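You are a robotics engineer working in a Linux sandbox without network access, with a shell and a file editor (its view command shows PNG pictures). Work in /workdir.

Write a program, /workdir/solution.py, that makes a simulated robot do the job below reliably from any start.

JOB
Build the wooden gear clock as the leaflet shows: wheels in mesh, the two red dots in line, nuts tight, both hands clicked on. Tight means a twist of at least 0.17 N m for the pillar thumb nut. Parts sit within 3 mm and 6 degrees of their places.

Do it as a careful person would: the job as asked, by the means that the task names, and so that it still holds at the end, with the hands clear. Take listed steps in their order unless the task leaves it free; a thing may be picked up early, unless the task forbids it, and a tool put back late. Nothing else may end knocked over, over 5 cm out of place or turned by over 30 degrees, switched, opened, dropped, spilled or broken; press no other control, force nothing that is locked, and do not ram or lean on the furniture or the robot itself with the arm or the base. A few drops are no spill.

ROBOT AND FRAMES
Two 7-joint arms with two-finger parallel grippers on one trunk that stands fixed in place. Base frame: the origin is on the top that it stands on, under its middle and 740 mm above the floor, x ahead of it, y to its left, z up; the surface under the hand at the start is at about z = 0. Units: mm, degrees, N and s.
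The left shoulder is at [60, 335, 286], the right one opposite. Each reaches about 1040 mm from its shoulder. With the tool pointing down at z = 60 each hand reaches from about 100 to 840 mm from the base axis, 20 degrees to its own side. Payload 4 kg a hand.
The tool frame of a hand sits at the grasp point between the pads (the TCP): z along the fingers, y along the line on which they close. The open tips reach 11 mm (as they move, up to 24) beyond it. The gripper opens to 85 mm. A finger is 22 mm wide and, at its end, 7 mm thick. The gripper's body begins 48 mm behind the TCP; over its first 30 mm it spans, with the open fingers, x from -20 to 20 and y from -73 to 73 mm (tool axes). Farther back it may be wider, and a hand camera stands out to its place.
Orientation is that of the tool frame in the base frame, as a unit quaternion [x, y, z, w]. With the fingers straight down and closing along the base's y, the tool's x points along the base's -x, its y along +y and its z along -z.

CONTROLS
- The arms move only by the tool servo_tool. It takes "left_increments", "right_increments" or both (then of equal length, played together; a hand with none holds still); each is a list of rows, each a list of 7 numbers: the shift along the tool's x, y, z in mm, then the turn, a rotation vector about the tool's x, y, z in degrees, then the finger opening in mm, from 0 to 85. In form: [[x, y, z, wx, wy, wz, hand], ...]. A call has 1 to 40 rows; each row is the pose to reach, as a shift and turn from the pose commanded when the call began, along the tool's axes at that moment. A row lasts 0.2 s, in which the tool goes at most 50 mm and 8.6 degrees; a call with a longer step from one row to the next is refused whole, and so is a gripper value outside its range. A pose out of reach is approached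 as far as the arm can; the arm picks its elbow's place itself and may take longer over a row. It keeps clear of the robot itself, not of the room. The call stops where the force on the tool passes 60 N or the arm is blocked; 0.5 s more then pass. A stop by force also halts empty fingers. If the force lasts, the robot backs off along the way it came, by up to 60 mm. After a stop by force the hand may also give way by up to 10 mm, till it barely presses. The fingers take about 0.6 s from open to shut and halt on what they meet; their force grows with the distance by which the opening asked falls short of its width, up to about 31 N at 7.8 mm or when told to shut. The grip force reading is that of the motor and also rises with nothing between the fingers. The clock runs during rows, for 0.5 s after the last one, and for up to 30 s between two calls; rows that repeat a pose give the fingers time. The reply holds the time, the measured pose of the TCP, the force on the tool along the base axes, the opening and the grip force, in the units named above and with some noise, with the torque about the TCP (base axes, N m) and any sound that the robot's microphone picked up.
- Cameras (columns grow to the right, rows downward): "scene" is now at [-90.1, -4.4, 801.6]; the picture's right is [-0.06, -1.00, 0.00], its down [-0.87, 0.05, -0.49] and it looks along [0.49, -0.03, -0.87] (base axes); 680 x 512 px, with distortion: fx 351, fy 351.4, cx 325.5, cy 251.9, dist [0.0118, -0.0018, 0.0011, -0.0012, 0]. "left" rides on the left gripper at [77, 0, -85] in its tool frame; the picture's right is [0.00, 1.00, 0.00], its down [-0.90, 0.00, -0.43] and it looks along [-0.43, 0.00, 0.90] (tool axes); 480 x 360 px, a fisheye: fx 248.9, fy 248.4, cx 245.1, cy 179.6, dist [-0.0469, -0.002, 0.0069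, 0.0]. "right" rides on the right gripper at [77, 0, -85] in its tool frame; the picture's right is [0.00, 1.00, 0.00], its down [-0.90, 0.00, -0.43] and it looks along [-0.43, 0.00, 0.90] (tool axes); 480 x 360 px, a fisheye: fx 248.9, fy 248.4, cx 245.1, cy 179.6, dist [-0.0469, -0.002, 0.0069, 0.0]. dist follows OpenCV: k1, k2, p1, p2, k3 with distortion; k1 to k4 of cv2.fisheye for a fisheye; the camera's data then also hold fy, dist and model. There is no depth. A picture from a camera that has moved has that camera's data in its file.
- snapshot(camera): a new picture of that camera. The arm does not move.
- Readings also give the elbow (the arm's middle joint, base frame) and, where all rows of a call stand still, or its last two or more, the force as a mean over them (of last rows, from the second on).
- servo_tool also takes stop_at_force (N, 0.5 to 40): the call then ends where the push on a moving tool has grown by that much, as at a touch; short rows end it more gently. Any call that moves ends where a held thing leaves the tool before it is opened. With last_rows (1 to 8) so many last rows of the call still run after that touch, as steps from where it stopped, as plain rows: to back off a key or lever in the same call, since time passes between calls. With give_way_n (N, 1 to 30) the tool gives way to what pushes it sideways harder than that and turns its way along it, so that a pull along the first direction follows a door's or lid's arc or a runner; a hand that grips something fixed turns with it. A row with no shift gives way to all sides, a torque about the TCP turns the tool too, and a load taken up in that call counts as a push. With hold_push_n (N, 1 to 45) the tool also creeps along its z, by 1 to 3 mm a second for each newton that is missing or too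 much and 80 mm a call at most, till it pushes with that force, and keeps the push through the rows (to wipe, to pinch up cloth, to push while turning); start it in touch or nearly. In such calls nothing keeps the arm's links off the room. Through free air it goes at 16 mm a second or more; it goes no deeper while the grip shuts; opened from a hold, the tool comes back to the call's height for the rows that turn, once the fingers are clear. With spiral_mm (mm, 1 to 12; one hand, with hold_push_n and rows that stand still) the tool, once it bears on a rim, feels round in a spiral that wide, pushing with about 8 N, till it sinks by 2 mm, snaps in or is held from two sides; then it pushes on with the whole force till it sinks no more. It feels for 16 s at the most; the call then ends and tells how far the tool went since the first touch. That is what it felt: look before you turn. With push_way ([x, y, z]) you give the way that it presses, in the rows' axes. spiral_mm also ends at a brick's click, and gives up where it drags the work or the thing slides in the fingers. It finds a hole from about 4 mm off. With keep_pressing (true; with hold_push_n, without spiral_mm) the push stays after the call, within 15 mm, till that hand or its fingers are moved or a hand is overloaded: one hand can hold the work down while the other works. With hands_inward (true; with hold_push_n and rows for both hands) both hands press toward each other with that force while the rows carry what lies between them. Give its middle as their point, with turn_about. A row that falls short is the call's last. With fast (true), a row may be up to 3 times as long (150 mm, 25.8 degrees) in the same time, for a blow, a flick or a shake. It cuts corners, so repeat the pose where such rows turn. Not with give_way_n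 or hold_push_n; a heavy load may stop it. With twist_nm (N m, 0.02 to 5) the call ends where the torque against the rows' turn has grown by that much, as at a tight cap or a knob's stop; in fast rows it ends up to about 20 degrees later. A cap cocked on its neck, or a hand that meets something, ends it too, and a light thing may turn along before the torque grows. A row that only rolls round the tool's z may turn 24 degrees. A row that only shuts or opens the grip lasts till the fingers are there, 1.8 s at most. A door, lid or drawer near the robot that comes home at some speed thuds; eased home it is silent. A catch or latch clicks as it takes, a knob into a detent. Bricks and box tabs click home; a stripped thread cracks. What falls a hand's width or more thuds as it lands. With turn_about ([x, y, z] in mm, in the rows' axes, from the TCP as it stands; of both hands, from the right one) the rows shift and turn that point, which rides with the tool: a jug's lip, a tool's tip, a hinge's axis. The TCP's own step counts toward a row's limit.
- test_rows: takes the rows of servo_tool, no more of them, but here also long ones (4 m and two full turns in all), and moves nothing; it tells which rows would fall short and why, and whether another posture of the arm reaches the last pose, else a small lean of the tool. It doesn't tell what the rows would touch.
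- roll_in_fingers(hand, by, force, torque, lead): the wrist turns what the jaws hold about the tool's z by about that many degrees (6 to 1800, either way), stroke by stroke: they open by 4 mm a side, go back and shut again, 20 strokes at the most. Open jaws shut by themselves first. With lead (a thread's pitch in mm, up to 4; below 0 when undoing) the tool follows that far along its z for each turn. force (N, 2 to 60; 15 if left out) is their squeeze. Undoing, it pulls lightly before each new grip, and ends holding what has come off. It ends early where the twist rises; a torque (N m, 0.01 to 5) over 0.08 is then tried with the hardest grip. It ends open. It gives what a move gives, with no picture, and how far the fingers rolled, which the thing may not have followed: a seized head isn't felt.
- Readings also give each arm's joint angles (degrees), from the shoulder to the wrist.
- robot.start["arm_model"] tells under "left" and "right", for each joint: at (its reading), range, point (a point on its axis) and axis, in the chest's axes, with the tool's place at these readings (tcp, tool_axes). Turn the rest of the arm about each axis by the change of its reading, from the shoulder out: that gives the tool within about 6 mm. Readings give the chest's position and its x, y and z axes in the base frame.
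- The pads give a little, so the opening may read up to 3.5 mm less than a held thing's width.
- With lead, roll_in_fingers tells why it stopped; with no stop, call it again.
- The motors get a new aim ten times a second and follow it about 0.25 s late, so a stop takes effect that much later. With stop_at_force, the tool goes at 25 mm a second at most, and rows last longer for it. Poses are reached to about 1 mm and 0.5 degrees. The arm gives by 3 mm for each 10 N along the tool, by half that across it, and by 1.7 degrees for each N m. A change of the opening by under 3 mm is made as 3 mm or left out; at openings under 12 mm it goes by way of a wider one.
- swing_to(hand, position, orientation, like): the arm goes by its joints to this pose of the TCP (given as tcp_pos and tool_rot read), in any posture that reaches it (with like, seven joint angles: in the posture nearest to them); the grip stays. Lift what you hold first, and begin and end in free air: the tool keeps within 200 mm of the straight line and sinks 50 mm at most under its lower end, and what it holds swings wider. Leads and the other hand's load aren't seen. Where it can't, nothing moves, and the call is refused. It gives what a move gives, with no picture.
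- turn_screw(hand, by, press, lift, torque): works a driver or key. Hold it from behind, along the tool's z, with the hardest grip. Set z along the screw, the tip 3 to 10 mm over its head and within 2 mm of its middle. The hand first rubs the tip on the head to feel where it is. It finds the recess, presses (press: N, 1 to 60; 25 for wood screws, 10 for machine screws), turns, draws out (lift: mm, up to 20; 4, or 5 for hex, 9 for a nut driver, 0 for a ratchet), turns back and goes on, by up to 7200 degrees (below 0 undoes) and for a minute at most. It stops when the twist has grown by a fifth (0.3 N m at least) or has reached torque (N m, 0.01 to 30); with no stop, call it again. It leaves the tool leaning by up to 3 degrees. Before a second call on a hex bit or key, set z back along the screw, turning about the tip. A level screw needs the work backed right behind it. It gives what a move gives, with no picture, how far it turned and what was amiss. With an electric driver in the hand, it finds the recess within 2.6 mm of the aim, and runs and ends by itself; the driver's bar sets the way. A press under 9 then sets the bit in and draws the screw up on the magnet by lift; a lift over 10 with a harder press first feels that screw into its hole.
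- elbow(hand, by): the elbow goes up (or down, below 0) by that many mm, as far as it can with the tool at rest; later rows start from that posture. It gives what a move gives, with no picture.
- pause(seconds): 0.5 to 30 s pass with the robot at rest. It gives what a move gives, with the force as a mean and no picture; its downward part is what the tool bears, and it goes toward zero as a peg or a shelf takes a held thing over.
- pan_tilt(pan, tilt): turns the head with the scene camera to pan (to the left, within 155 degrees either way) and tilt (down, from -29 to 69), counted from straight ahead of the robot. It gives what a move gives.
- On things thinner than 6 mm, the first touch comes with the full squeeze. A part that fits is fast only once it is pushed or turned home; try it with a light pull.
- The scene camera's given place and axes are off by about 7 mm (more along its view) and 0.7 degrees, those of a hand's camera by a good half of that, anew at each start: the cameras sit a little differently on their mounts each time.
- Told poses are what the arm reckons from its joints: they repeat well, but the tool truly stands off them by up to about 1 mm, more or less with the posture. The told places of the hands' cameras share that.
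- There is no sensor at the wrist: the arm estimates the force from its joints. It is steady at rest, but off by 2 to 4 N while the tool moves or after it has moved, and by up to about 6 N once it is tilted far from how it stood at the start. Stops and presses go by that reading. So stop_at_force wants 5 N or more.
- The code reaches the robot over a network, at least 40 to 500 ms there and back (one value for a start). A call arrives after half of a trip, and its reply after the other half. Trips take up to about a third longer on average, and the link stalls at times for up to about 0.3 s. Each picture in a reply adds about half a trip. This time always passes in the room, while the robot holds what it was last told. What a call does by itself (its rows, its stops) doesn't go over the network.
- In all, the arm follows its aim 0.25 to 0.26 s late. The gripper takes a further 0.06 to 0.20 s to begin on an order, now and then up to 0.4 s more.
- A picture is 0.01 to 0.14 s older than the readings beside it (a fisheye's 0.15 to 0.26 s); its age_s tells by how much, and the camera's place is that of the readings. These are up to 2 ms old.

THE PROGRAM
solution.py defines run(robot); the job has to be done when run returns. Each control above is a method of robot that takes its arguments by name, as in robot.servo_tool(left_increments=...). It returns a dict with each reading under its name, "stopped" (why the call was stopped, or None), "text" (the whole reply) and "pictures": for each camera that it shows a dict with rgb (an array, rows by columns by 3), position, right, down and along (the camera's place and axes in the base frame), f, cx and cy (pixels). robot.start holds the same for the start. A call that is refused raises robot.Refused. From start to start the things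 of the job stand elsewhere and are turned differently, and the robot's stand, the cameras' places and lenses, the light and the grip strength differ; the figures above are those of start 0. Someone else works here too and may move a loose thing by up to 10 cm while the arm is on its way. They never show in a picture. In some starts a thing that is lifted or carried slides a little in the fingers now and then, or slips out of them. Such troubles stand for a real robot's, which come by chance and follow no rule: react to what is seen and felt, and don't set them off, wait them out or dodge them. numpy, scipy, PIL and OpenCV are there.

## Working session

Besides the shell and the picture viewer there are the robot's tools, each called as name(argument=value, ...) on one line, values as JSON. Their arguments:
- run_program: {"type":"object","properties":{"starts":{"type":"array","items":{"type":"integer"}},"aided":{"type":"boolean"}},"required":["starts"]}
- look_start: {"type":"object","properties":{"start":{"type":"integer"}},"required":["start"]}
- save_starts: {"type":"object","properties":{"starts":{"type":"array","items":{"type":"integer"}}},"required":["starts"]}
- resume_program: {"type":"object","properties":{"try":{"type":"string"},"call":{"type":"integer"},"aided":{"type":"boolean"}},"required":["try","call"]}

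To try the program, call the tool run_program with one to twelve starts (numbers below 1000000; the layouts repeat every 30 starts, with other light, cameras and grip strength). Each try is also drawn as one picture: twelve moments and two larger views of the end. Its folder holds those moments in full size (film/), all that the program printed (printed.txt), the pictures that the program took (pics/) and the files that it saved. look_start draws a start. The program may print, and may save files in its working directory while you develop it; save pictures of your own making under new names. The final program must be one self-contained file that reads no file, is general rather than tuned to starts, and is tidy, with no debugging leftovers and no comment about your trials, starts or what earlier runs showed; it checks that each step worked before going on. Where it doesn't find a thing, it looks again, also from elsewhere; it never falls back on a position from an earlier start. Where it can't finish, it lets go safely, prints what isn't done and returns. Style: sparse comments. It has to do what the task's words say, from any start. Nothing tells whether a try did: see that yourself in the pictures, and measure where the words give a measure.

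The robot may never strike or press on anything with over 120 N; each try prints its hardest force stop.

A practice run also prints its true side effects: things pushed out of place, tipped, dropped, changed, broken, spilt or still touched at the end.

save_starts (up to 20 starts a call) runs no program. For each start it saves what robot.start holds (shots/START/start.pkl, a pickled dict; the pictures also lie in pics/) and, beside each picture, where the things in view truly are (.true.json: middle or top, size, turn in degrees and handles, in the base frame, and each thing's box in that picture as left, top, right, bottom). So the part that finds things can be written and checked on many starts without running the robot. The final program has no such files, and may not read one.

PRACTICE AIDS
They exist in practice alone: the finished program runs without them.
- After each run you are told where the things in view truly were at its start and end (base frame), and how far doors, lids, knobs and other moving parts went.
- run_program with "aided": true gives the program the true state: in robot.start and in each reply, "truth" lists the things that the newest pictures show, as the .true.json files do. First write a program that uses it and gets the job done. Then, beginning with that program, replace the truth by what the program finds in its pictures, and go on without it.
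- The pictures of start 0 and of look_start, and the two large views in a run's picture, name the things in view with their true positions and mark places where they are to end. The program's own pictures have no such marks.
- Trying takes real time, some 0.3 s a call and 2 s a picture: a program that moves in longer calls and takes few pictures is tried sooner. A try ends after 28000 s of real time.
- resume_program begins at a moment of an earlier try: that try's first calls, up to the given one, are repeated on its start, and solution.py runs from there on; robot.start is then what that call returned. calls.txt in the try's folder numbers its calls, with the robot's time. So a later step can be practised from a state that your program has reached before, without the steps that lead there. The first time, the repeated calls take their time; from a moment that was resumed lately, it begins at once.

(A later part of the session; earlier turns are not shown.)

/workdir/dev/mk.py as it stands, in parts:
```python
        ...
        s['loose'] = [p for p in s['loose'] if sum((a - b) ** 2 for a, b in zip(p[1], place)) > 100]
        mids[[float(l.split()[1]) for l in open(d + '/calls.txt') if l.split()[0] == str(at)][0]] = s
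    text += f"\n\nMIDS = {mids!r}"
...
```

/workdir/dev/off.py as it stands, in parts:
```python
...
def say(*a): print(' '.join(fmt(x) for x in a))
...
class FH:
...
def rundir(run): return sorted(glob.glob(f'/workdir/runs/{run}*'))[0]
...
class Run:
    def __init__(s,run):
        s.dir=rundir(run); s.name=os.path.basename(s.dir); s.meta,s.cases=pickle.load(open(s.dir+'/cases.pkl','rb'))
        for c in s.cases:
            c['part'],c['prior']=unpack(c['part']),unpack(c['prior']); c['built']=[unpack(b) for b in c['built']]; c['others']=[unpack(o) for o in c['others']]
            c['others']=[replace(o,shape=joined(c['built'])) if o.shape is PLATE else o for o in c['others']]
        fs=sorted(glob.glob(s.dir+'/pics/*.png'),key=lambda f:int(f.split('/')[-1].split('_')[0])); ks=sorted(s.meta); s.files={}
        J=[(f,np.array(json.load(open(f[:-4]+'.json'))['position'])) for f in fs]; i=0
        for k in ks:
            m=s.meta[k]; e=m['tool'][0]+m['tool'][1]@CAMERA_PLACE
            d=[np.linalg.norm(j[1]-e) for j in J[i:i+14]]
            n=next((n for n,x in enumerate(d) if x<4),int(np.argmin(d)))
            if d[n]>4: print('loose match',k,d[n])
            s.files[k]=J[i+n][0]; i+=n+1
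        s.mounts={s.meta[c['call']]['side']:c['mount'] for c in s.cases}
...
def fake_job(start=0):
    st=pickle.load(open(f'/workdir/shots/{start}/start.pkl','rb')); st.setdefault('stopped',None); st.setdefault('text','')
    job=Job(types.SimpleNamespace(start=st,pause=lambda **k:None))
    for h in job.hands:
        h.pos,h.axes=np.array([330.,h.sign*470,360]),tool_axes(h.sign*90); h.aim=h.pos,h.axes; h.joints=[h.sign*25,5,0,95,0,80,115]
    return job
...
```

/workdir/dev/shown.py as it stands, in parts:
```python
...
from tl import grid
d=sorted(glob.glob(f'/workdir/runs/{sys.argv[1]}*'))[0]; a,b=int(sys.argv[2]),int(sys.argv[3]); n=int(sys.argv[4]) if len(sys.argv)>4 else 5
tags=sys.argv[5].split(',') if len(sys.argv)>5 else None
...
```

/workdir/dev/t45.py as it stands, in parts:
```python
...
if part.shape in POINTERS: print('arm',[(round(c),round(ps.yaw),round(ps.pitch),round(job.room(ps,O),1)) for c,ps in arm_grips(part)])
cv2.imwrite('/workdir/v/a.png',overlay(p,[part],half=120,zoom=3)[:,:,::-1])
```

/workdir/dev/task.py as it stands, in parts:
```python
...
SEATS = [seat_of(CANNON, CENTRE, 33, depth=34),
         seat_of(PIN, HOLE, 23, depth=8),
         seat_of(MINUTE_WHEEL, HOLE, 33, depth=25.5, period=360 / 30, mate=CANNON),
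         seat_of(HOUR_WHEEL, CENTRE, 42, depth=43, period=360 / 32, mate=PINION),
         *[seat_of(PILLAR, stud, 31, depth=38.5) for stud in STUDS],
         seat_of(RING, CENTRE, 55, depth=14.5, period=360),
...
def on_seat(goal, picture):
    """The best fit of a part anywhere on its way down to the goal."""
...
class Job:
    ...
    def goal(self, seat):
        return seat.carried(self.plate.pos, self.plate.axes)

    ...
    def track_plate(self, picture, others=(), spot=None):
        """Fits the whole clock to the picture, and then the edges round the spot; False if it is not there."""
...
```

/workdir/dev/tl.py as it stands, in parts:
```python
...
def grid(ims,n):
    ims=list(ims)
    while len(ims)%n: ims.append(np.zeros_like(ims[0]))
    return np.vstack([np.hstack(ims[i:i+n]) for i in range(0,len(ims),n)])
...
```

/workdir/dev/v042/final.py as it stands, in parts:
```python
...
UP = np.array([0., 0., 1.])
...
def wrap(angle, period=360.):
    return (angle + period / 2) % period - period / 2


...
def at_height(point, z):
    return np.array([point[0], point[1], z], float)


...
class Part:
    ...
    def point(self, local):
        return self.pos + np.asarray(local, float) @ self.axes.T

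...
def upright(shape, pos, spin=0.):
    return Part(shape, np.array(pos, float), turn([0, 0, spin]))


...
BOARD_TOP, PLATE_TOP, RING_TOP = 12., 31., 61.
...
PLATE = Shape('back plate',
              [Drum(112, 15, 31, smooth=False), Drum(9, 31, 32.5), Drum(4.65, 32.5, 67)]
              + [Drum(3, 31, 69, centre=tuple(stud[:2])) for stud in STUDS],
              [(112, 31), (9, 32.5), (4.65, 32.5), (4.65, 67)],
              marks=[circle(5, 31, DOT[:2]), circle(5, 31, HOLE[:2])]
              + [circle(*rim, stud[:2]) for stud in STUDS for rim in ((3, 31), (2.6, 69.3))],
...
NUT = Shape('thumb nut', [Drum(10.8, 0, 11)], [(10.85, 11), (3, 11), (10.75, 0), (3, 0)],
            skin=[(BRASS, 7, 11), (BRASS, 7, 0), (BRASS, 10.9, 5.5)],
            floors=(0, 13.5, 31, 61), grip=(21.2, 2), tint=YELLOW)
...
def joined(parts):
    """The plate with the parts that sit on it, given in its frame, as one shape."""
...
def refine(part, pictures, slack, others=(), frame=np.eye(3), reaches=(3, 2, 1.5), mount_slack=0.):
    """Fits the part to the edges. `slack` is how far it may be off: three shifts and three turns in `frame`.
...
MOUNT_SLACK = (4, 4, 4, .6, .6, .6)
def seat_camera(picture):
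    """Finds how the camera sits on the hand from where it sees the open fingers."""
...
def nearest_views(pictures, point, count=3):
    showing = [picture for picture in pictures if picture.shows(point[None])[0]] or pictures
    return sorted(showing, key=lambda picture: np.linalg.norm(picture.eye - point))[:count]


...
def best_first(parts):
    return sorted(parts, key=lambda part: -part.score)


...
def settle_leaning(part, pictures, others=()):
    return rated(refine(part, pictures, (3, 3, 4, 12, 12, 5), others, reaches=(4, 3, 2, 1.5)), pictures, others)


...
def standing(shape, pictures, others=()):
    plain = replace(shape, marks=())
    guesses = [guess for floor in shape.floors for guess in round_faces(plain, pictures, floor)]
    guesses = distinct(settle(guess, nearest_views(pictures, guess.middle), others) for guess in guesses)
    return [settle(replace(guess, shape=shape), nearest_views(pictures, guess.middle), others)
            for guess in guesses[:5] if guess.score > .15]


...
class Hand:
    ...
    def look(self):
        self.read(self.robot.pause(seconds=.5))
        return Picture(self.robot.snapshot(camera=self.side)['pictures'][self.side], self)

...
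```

View /workdir/runs/042_start200/film.png

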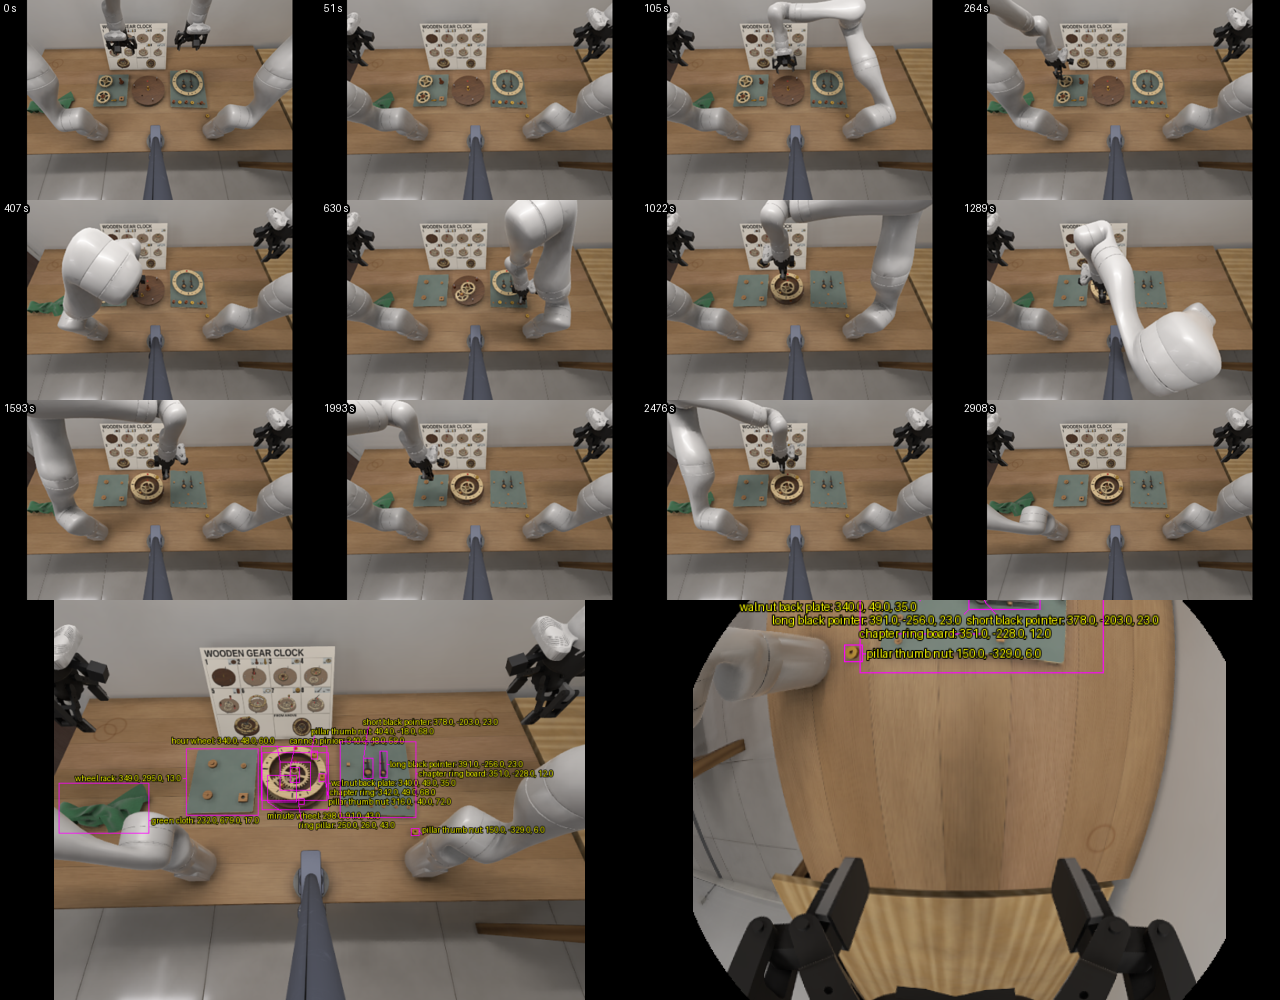

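```bash
cd /workdir/dev; cat > cs.py <<'E'
# usage: cs.py RUN from to [every] [ncols] [scale] : contact sheet of the program's pictures by call number
import sys,glob,cv2,numpy as np,json
from tl import grid
d=sorted(glob.glob(f'/workdir/runs/{sys.argv[1]}*'))[0]; a,b=int(sys.argv[2]),int(sys.argv[3])
ev,n,sc=[float(x) for x in (sys.argv[4:]+['1','5','.6'][len(sys.argv[4:]):])]
calls=[l.split() for l in open(d+'/calls.txt')]; snaps=[(int(c[0]),float(c[1])) for c in calls if c[3]=='snapshot']
fs=sorted(glob.glob(d+'/pics/*.png'),key=lambda f:int(f.split('/')[-1].split('_')[0]))
fs=fs[len(fs)-len(snaps):]
ims=[]
for f,(c,t) in zip(fs,snaps):
    if a<=c<=b:
        im=cv2.imread(f)[::-1,::-1]; im=(255*(im/255)**.8).astype(np.uint8); im=cv2.resize(im,None,fx=sc,fy=sc,interpolation=cv2.INTER_AREA if sc<1 else cv2.INTER_CUBIC)
        cv2.putText(im,'%d %.0fs %s'%(c,t,f.split('_')[-1][0]),(4,14),0,.5,(0,255,255)); ims.append(im)
ims=ims[::int(ev)]
cv2.imwrite('/workdir/v/a.png',grid(ims,int(n))); print(len(ims),len(fs),len(snaps))
E
ls ../runs/042_start200/pics | wc -l; grep -c snapshot ../runs/042_start200/calls.txt; grep -n -v -E "test_rows|servo_tool|snapshot|pause" ../runs/042_start200/calls.txt | head -30; awk '$2>680' ../runs/042_start200/calls.txt | head -1; awk '$2>1300' ../runs/042_start200/calls.txt | head -1
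```

```text
726
360
42:42 50.6 s swing_to
91:91 254.8 s swing_to
320:320 510.4 s swing_to
560:560 819.5 s roll_in_fingers
562:562 864.1 s roll_in_fingers
564:564 915.0 s roll_in_fingers
728:728 1308.9 s swing_to
1070:1070 1950.2 s swing_to
471 681.0 s servo_tool
728 1308.9 s swing_to
```

```bash
cd /workdir/dev; python3 cs.py 042_start200 490 720 2 5 .62
```

```text
26 360 360
```

View /workdir/v/a.png

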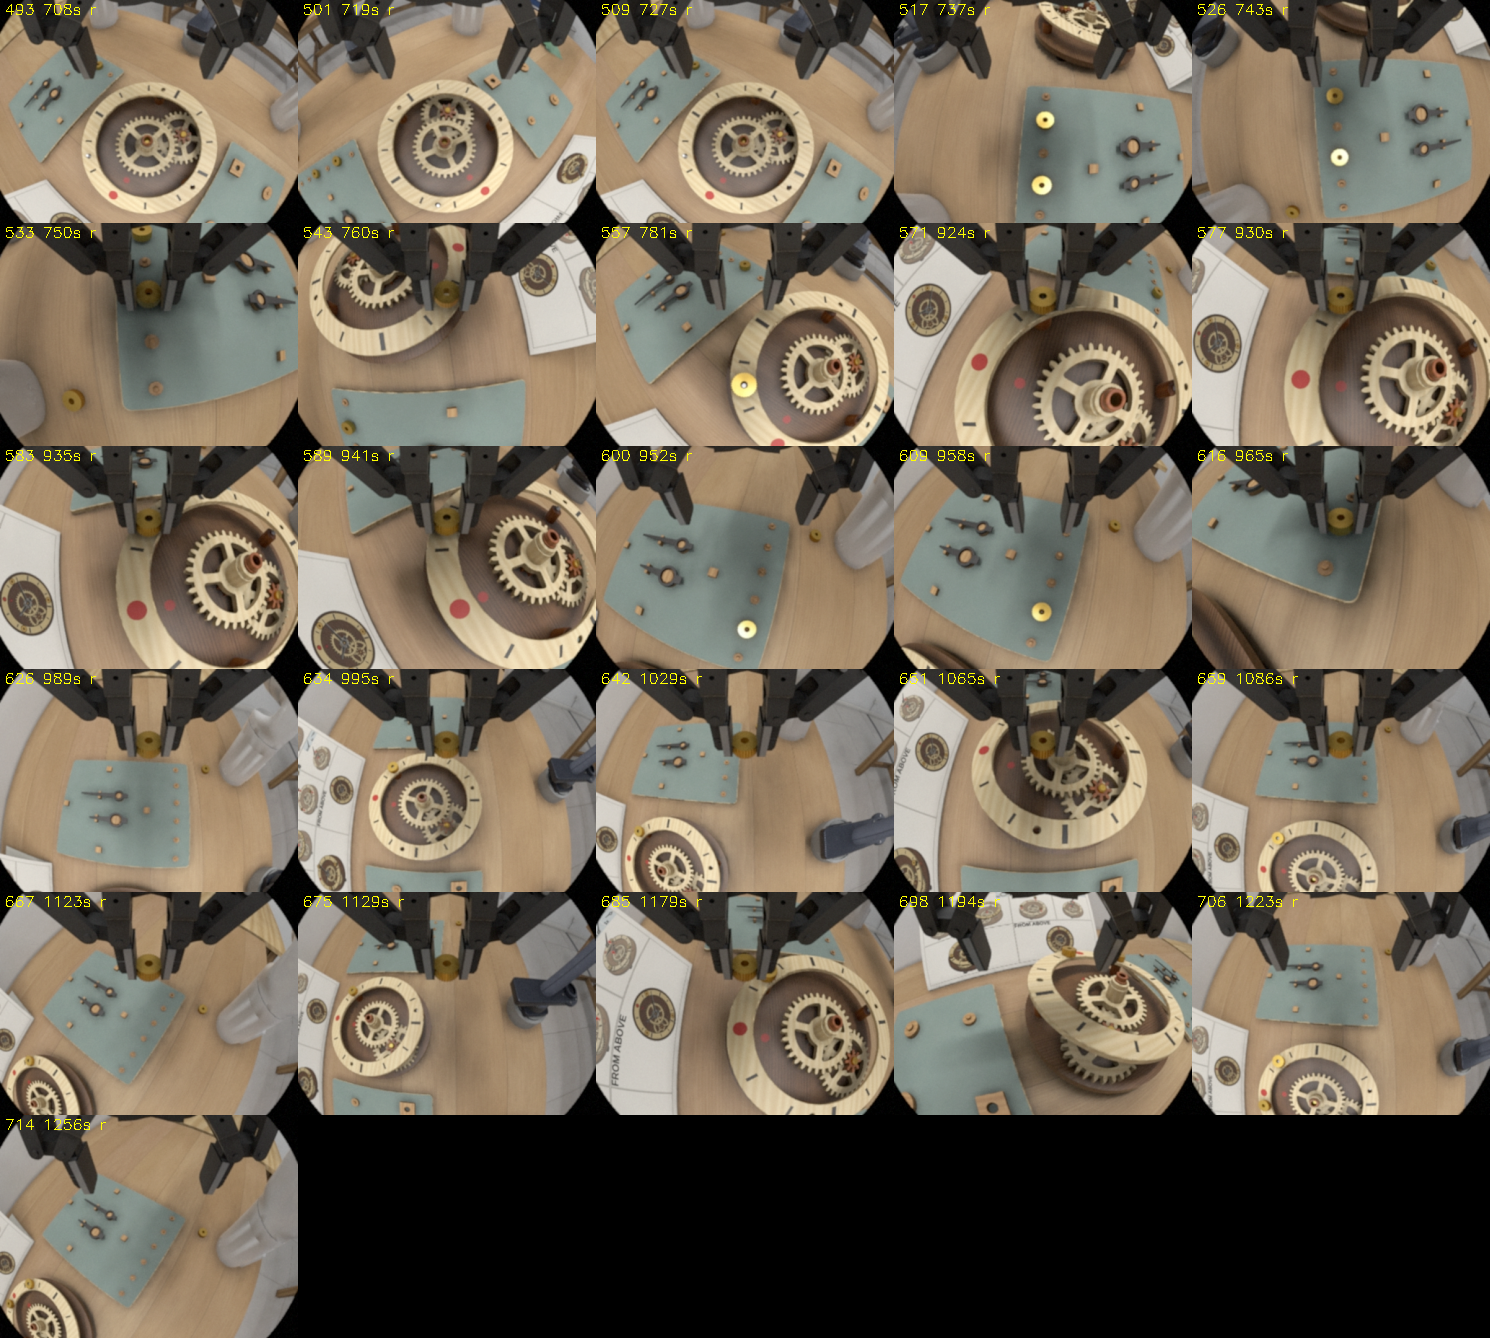

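```bash
cd /workdir/dev; sed -n 462,512p ../runs/042_start200/calls.txt | awk '{printf "%s:%s:%s ", $1,$2,substr($4,1,5)}'; python3 cs.py 042_start200 470 510 1 3 1.0; cp ../v/a.png ../v/b.png
```

```text
462:671.4:snaps 463:673.0:test_ 464:673.1:test_ 465:674.7:servo 466:675.8:pause 467:675.9:snaps 468:677.3:servo 469:678.4:pause 470:678.5:snaps 471:681.0:servo 472:682.0:servo 473:683.1:pause 474:683.2:snaps 475:684.9:servo 476:685.0:test_ 477:685.0:test_ 478:687.6:servo 479:688.7:pause 480:688.8:snaps 481:690.6:servo 482:692.0:servo 483:693.0:pause 484:693.1:snaps 485:694.5:servo 486:697.8:servo 487:701.9:servo 488:703.3:servo 489:705.1:servo 490:705.2:test_ 491:706.6:servo 492:707.7:pause 493:707.8:snaps 494:708.8:test_ 495:711.2:servo 496:712.3:pause 497:712.4:snaps 498:713.4:test_ 499:718.0:servo 500:719.1:pause 501:719.2:snaps 502:720.2:test_ 503:721.0:servo 504:722.1:pause 505:722.1:snaps 506:723.2:test_ 507:725.6:servo 508:726.6:pause 509:726.7:snaps 510:727.8:test_ 511:731.6:servo 512:732.6:pause 9 360 360
```

View /workdir/v/b.png

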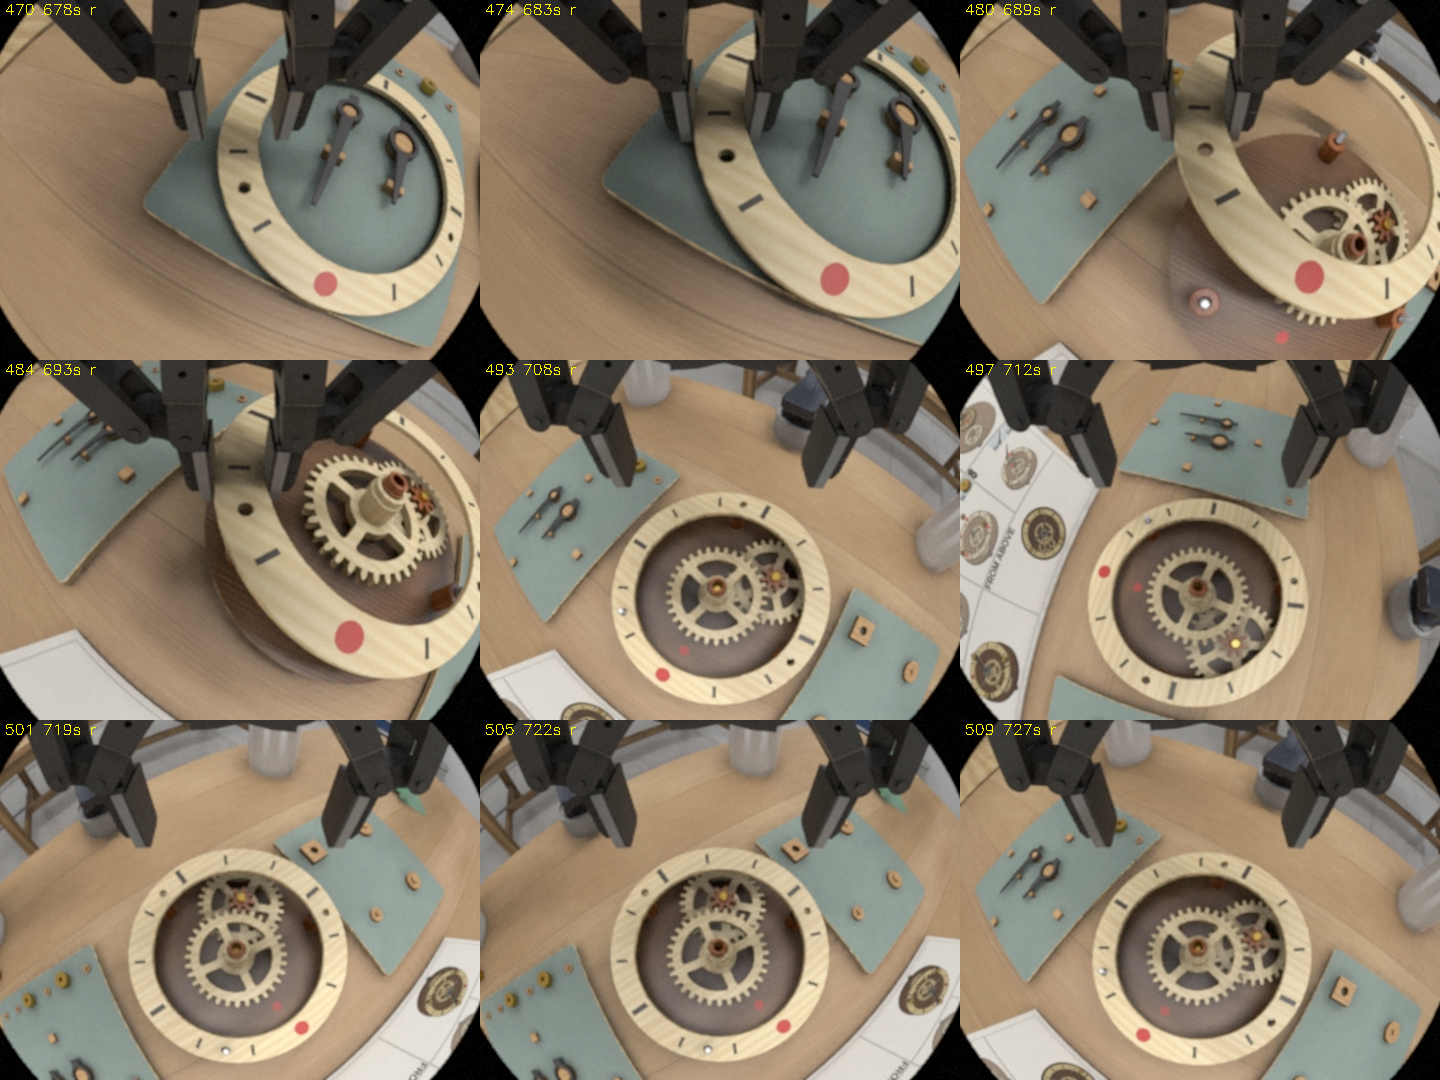

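```bash
cd /workdir/dev; cat > fr.py <<'E'
# offline view of a run of the final build
from off import *
class FRun:
    def __init__(s,run,centre=None,yaw=None):
        s.dir=rundir(run); calls=[l.split() for l in open(s.dir+'/calls.txt')]; snaps=[int(c[0]) for c in calls if c[3]=='snapshot']
        fs=sorted(glob.glob(s.dir+'/pics/*.png'),key=lambda f:int(f.split('/')[-1].split('_')[0])); s.files=dict(zip(snaps,fs[len(fs)-len(snaps):]))
        s.hands={k:FH(k) for k in ('left','right')}; s.levels={}
        for side,h in s.hands.items():
            ks=[k for k in snaps if s.files[k].endswith(side+'.png')][:9]; P=[s.pic(k) for k in ks]
            for p in P[:5]:
                h.mount=np.zeros(6)
                if seat_camera(p)>.65: break
            plate=best_first(standing(joined([]),P[:5]))[0]; plate=upright(PLATE,plate.pos,plate.spin); top=plate.point(PLATE_TOP*UP)
            plate=refine(plate,P[5:]+nearest_views(P[:5],top,2),[5,5,5,.3,.3,3],reaches=(7,5,3,2,1.5,1.5),mount_slack=MOUNT_SLACK)
            s.plate=upright(PLATE,plate.pos,plate.spin); s.levels[side]=plate.pos[2]; say(side,h.mount,plate.pos,plate.spin,plate.score)
    def pic(s,call,gap=85.):
        f=s.files[call]; p=pic(f,s.hands[f.split('_')[-1][:-4]],gap); p.call=call; return p
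    def job(s,k,side='right'):
        job=fake_job(int(s.dir.split('start')[1])%30); job.levels=s.levels; job.plate=replace(s.plate,pos=at_height(s.plate.pos,s.levels[side]))
        job.built=[upright(t.shape,at_height(t.pos,RING_TOP if t.shape is NUT else t.pos[2]),t.spin) for t in SEATS[:k]]; job.todo=SEATS[k:]; job.hand=job.hands[side=='right']
        return job
E
cat > t47.py <<'E'
from fr import *
r=FRun('042_start200'); job=r.job(7); seat=SEATS[7]
for c in (493,497,501,505,509):
    p=r.pic(c); ok=job.track_plate(p,[job.goal(seat)]); g=job.goal(seat); part=on_seat(g,p)
    t=settle_leaning(part,[p])
    say(c,ok,job.plate.pos,job.plate.spin,'|',part.pos-g.pos,part.tilt,wrap(part.spin-g.spin),part.score,'| lean',t.pos-g.pos,t.tilt,wrap(t.spin-g.spin),t.score)
E
python3 t47.py; cd ../runs; grep -h -A8 "grip.* 25.1 to seat" 04[01]*/log.txt | head -0; for f in 03[01]*/log.txt 04[01]*/log.txt; do awk '/== step 7/{f=1} /== step 8/{f=0} f' $f | grep -E "seated\?" | tail -1 | cut -d' ' -f4- ; done | cut -c1-60 | paste - - | head -30
```

```text
left [-2.76 2.22 -4.97 -0.06 0.70 0.14] [336.1 43.7 -0.90] 4.52 0.79
right [2.86 -3.99 2.73 0.30 -0.03 0.09] [333.5 43.3 -1.15] 4.55 0.78
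493 True [333.8 42.9 -1.15] 4.66 | [0.03 -0.06 19.5] 0.30 0.26 0.44 | lean [-0.38 -0.27 20.2] 1.12 0.21 0.44
497 True [333.3 43.2 -1.15] 4.49 | [0.34 0.80 13.1] 2.46 -1.34 0.55 | lean [1.34 1.61 9.80] 5.89 -1.61 0.88
501 True [333.7 43.0 -1.15] 4.59 | [0.41 1.37 3.73] 0.93 -1.70 0.52 | lean [0.88 1.73 9.75] 6.08 -1.78 0.90
505 True [333.6 43.0 -1.15] 4.54 | [0.38 1.37 3.48] 0.68 -1.72 0.52 | lean [0.60 2.05 9.49] 4.95 -1.85 0.88
509 True [333.8 43.0 -1.15] 4.64 | [-0.04 0.16 18.3] 0.44 0.29 0.44 | lean [-0.54 0.13 18.9] 1.07 0.55 0.45
[-0.53 1.06 -0.55] 0.36 0.10 0.93 ERR[0.50 -1.30 -0.40] T0 S	[-0.04 -0.80 -0.12] 0.38 0.15 0.94 ERR[0.10 0.80 -0.20] T0 S
[0.61 0.27 -0.40] 0.31 0.29 0.93 ERR[-0.60 1.10 0.10] T0 S0.	[0.30 -0.01 -0.40] 0.14 -1.19 0.88 ERR[-0.20 0.60 -0.50] T0 
[-0.25 0.42 -0.19] 0.14 -0.47 0.91 ERR[-1.10 0.60 0.10] T0 S	[0.32 -0.32 -0.68] 0.20 -0.31 0.93 ERR[0.00 0.90 -0.40] T0 S
[-0.11 -0.77 -0.63] 0.68 0.10 0.95 ERR[0.10 0.00 -1.30] T0 S	[0.14 0.64 -0.62] 0.33 -0.80 0.93 ERR[-0.20 -0.40 -0.50] T0 
[0.39 0.46 -0.42] 0.15 0.27 0.93 ERR[0.70 -0.50 -0.30] T0 S-	[0.47 -0.04 -0.39] 0.21 0.12 0.92 ERR[0.50 0.30 -0.40] T0 S0
[0.14 -0.18 -0.35] 0.11 0.49 0.93 ERR[-0.80 -0.00 -0.30] T0 	[-0.69 0.00 -0.63] 0.64 -0.04 0.89 ERR[0.40 -0.30 -0.70] T0 
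[-0.00 0.10 -0.52] 0.27 -0.10 0.93 ERR[-0.60 -0.40 -0.60] T0	[-0.17 -0.31 -0.16] 0.27 0.02 0.88 ERR[0.60 -0.40 -0.30] T0 
[-0.20 -0.28 -0.51] 0.36 -0.62 0.89 ERR[0.40 -0.40 -0.00] T0	[0.03 -0.38 -0.62] 0.19 -0.03 0.94 ERR[-0.10 -0.10 -1.30] T0
[-0.73 -0.12 -0.74] 0.35 0.14 0.94 	[-0.03 0.66 -0.77] 0.56 0.74 0.91 
[0.04 -0.16 -0.25] 0.31 -0.10 0.89 	[0.13 -0.33 -0.40] 0.07 -0.05 0.92 
[-0.14 -0.22 -0.71] 0.39 -0.12 0.92 	[-0.27 0.35 -0.63] 0.31 0.46 0.92 
[0.54 -0.30 -0.50] 0.29 0.27 0.93 	[-0.49 -0.09 -0.66] 0.59 -0.13 0.94 
[0.06 -0.31 -0.04] 0.46 0.21 0.93 	[0.18 -0.35 -0.71] 0.30 -0.53 0.89 
[0.11 -0.19 -0.49] 0.07 0.14 0.91 ERR[-0.60 1.20 0.30] T0 S0	[-0.03 0.31 -0.56] 0.12 -0.31 0.93 ERR[0.00 0.50 -0.40] T0 S
[-0.25 0.15 -0.40] 0.49 0.25 0.97 ERR[0.40 0.00 -0.30] T0 S0	[-0.91 -0.85 -0.81] 0.60 -0.46 0.93 ERR[0.10 0.20 -0.80] T0 
[0.54 -0.35 -0.47] 0.34 0.23 0.92 ERR[-0.20 0.00 -0.30] T0 S	[0.15 0.08 -0.09] 0.34 -0.23 0.88 ERR[-0.00 0.20 -0.00] T0 S
[-0.47 0.00 -0.49] 0.42 0.09 0.94 ERR[0.80 0.50 -0.40] T0 S0	[-0.06 0.74 -0.43] 0.44 0.39 0.95 ERR[0.90 -0.70 -0.40] T0 S
[-0.45 -0.01 -0.55] 0.41 0.01 0.91 ERR[-0.50 -0.20 -0.50] T0	[-0.50 0.26 -0.34] 0.18 -0.54 0.94 ERR[0.80 0.30 -0.30] T0 S
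[-0.53 0.08 -0.44] 0.17 0.47 0.93 ERR[-0.10 0.20 -0.20] T0 S	
```

```bash
cd /workdir/runs; for r in 190 188; do echo $r; grep -v -E "test_rows|servo_tool|snapshot|pause" 042_start$r/calls.txt | awk '{printf "%s:%s:%s ", $1,$2,substr($4,1,5)}'; echo; done; cd ../dev; python3 cs.py 042_start188 690 1021 2 6 .55
```

```text
190
4:11.2:swing 42:52.5:swing 90:224.0:swing 470:677.8:roll_ 472:722.6:roll_ 474:767.3:roll_ 476:810.8:roll_ 612:973.7:roll_ 614:1018.2:roll_ 616:1063.1:roll_ 618:1107.3:roll_ 716:1256.1:roll_ 718:1300.8:roll_ 720:1345.2:roll_ 722:1389.0:roll_ 832:1516.5:swing 938:1665.7:swing 1119:1916.4:swing 1141:1969.9:swing 1212:2112.3:swing 1492:2491.4:swing 1785:2876.0:swing 
188
5:19.2:swing 91:247.1:swing 451:742.3:roll_ 453:787.3:roll_ 455:832.3:roll_ 457:876.9:roll_ 555:1034.9:roll_ 557:1079.7:roll_ 559:1124.4:roll_ 561:1168.3:roll_ 
38 222 222
```

View /workdir/v/a.png

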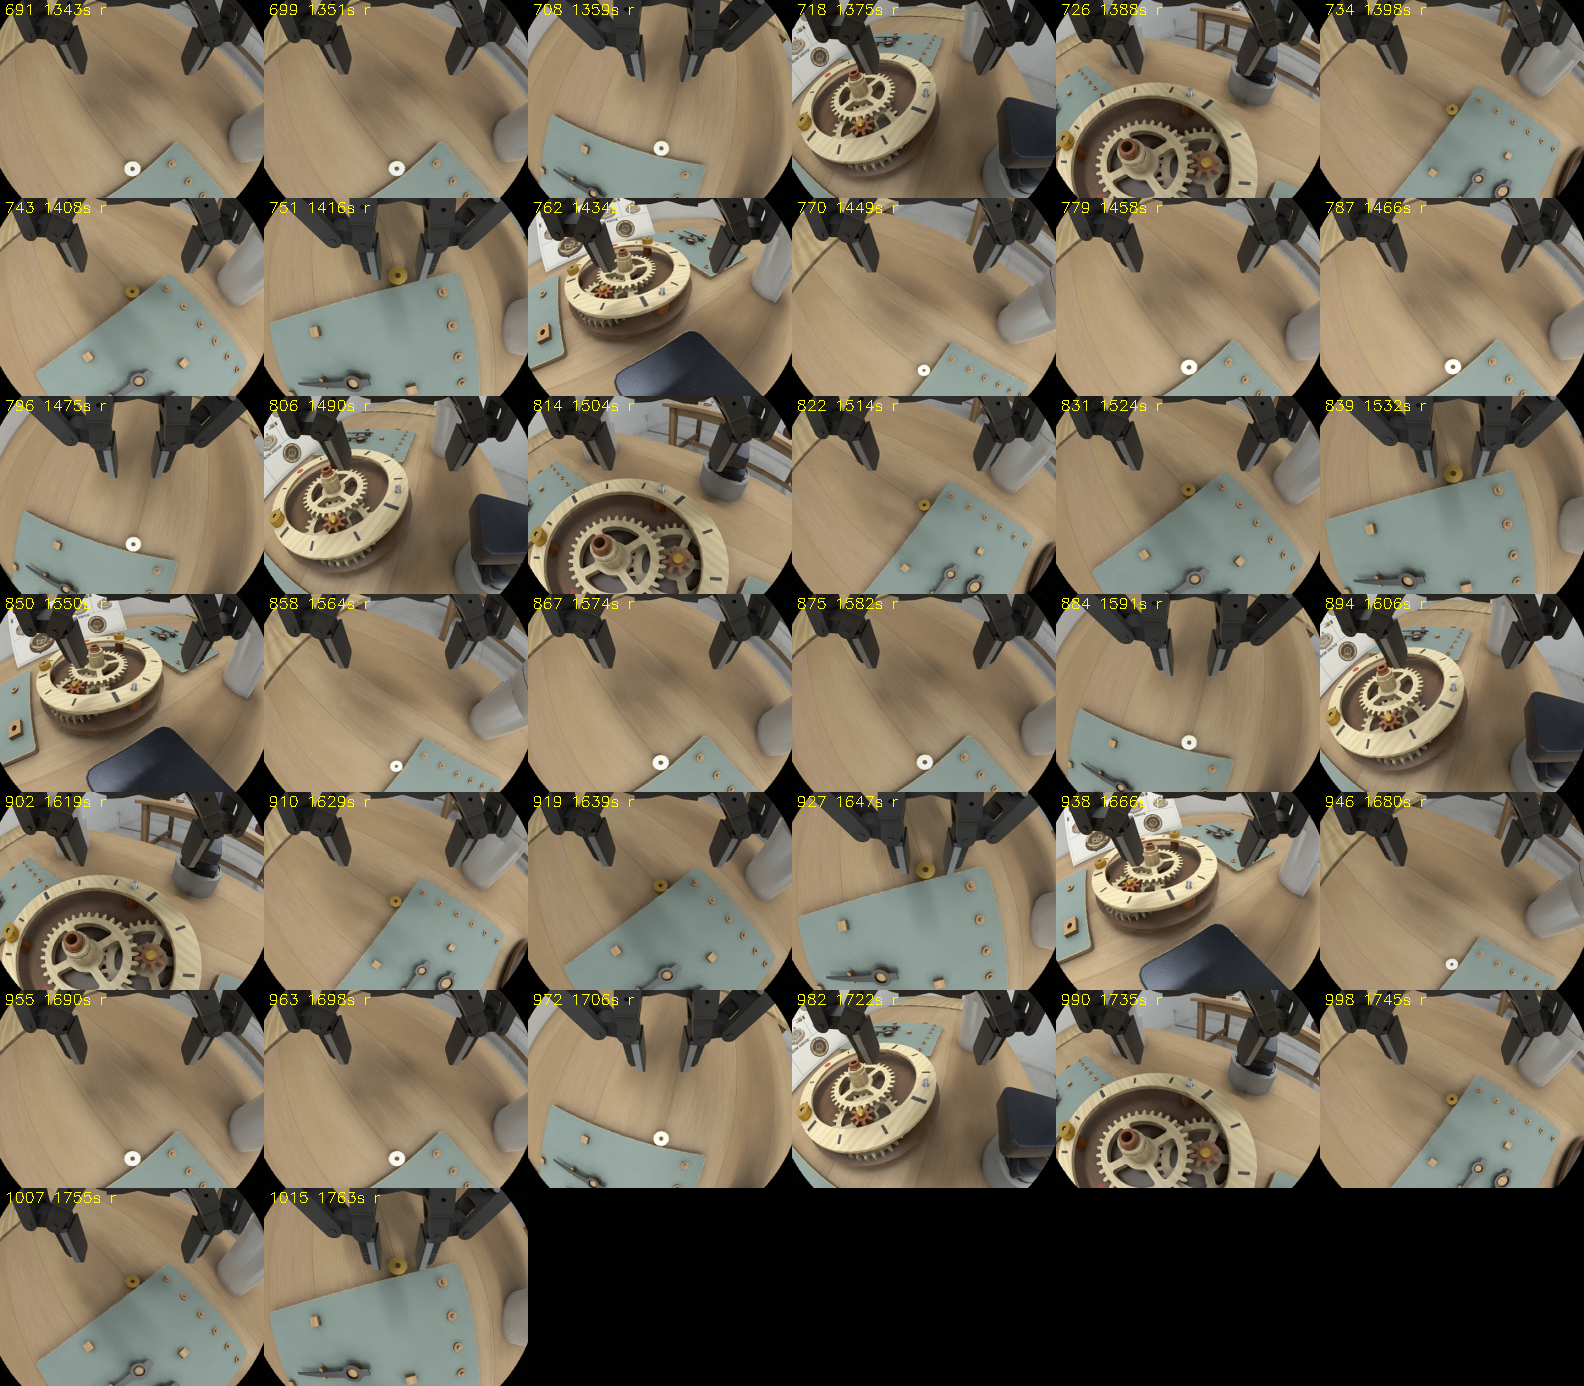

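```bash
cd /workdir/dev; python3 cs.py 042_start190 745 960 1 6 .55;  sed -n 750,900p ../runs/042_start190/calls.txt | awk '{printf "%s:%s:%s ", $1,$2,substr($4,1,2)}'
```

```text
48 374 374
750:1419.9:se 751:1421.0:pa 752:1421.0:sn 753:1422.7:se 754:1423.8:pa 755:1423.8:sn 756:1425.5:se 757:1426.5:pa 758:1426.6:sn 759:1428.3:se 760:1429.3:pa 761:1429.4:sn 762:1431.0:se 763:1432.1:pa 764:1432.1:sn 765:1433.8:se 766:1434.8:se 767:1436.2:se 768:1436.2:te 769:1437.6:se 770:1438.6:pa 771:1438.7:sn 772:1439.6:te 773:1442.2:se 774:1443.2:pa 775:1443.2:sn 776:1443.3:te 777:1444.7:se 778:1445.8:pa 779:1445.8:sn 780:1446.6:te 781:1446.6:te 782:1448.2:se 783:1449.3:pa 784:1449.3:sn 785:1450.8:se 786:1451.8:pa 787:1451.8:sn 788:1454.3:se 789:1455.2:se 790:1456.3:pa 791:1456.3:sn 792:1458.0:se 793:1458.0:te 794:1458.1:te 795:1460.5:se 796:1461.5:pa 797:1461.6:sn 798:1463.6:se 799:1464.6:se 800:1465.6:pa 801:1465.7:sn 802:1467.3:se 803:1469.6:se 804:1470.6:se 805:1472.0:se 806:1472.0:te 807:1473.5:se 808:1474.5:pa 809:1474.6:sn 810:1475.5:te 811:1477.9:se 812:1479.0:pa 813:1479.0:sn 814:1479.9:te 815:1484.5:se 816:1485.5:pa 817:1485.6:sn 818:1486.5:te 819:1487.3:se 820:1488.3:pa 821:1488.5:sn 822:1489.4:te 823:1491.8:se 824:1492.8:pa 825:1492.8:sn 826:1493.8:te 827:1498.3:se 828:1499.4:pa 829:1499.4:sn 830:1500.4:te 831:1502.6:se 832:1516.5:sw 833:1516.6:te 834:1519.5:se 835:1520.5:pa 836:1520.6:sn 837:1520.7:te 838:1522.1:se 839:1523.1:pa 840:1523.2:sn 841:1533.0:te 842:1536.0:se 843:1537.0:pa 844:1537.1:sn 845:1537.2:te 846:1541.0:se 847:1542.0:pa 848:1542.1:sn 849:1542.2:te 850:1545.9:se 851:1547.0:pa 852:1547.0:sn 853:1556.9:te 854:1557.0:te 855:1559.4:se 856:1560.4:pa 857:1560.5:sn 858:1561.7:se 859:1562.7:pa 860:1562.7:sn 861:1565.2:se 862:1566.2:se 863:1567.2:pa 864:1567.3:sn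 865:1568.9:se 866:1569.0:te 867:1569.1:te 868:1571.4:se 869:1572.5:pa 870:1572.5:sn 871:1574.1:se 872:1575.3:se 873:1578.8:se 874:1579.8:se 875:1581.2:se 876:1581.2:te 877:1586.8:se 878:1586.9:te 879:1590.1:se 880:1591.1:pa 881:1591.2:sn 882:1591.3:te 883:1592.6:se 884:1593.7:pa 885:1593.7:sn 886:1595.3:te 887:1595.4:te 888:1597.0:se 889:1598.1:pa 890:1598.1:sn 891:1599.3:se 892:1600.6:pa 893:1600.6:sn 894:1603.1:se 895:1604.0:se 896:1605.1:pa 897:1605.1:sn 898:1606.8:se 899:1606.8:te 900:1606.9:te 
```

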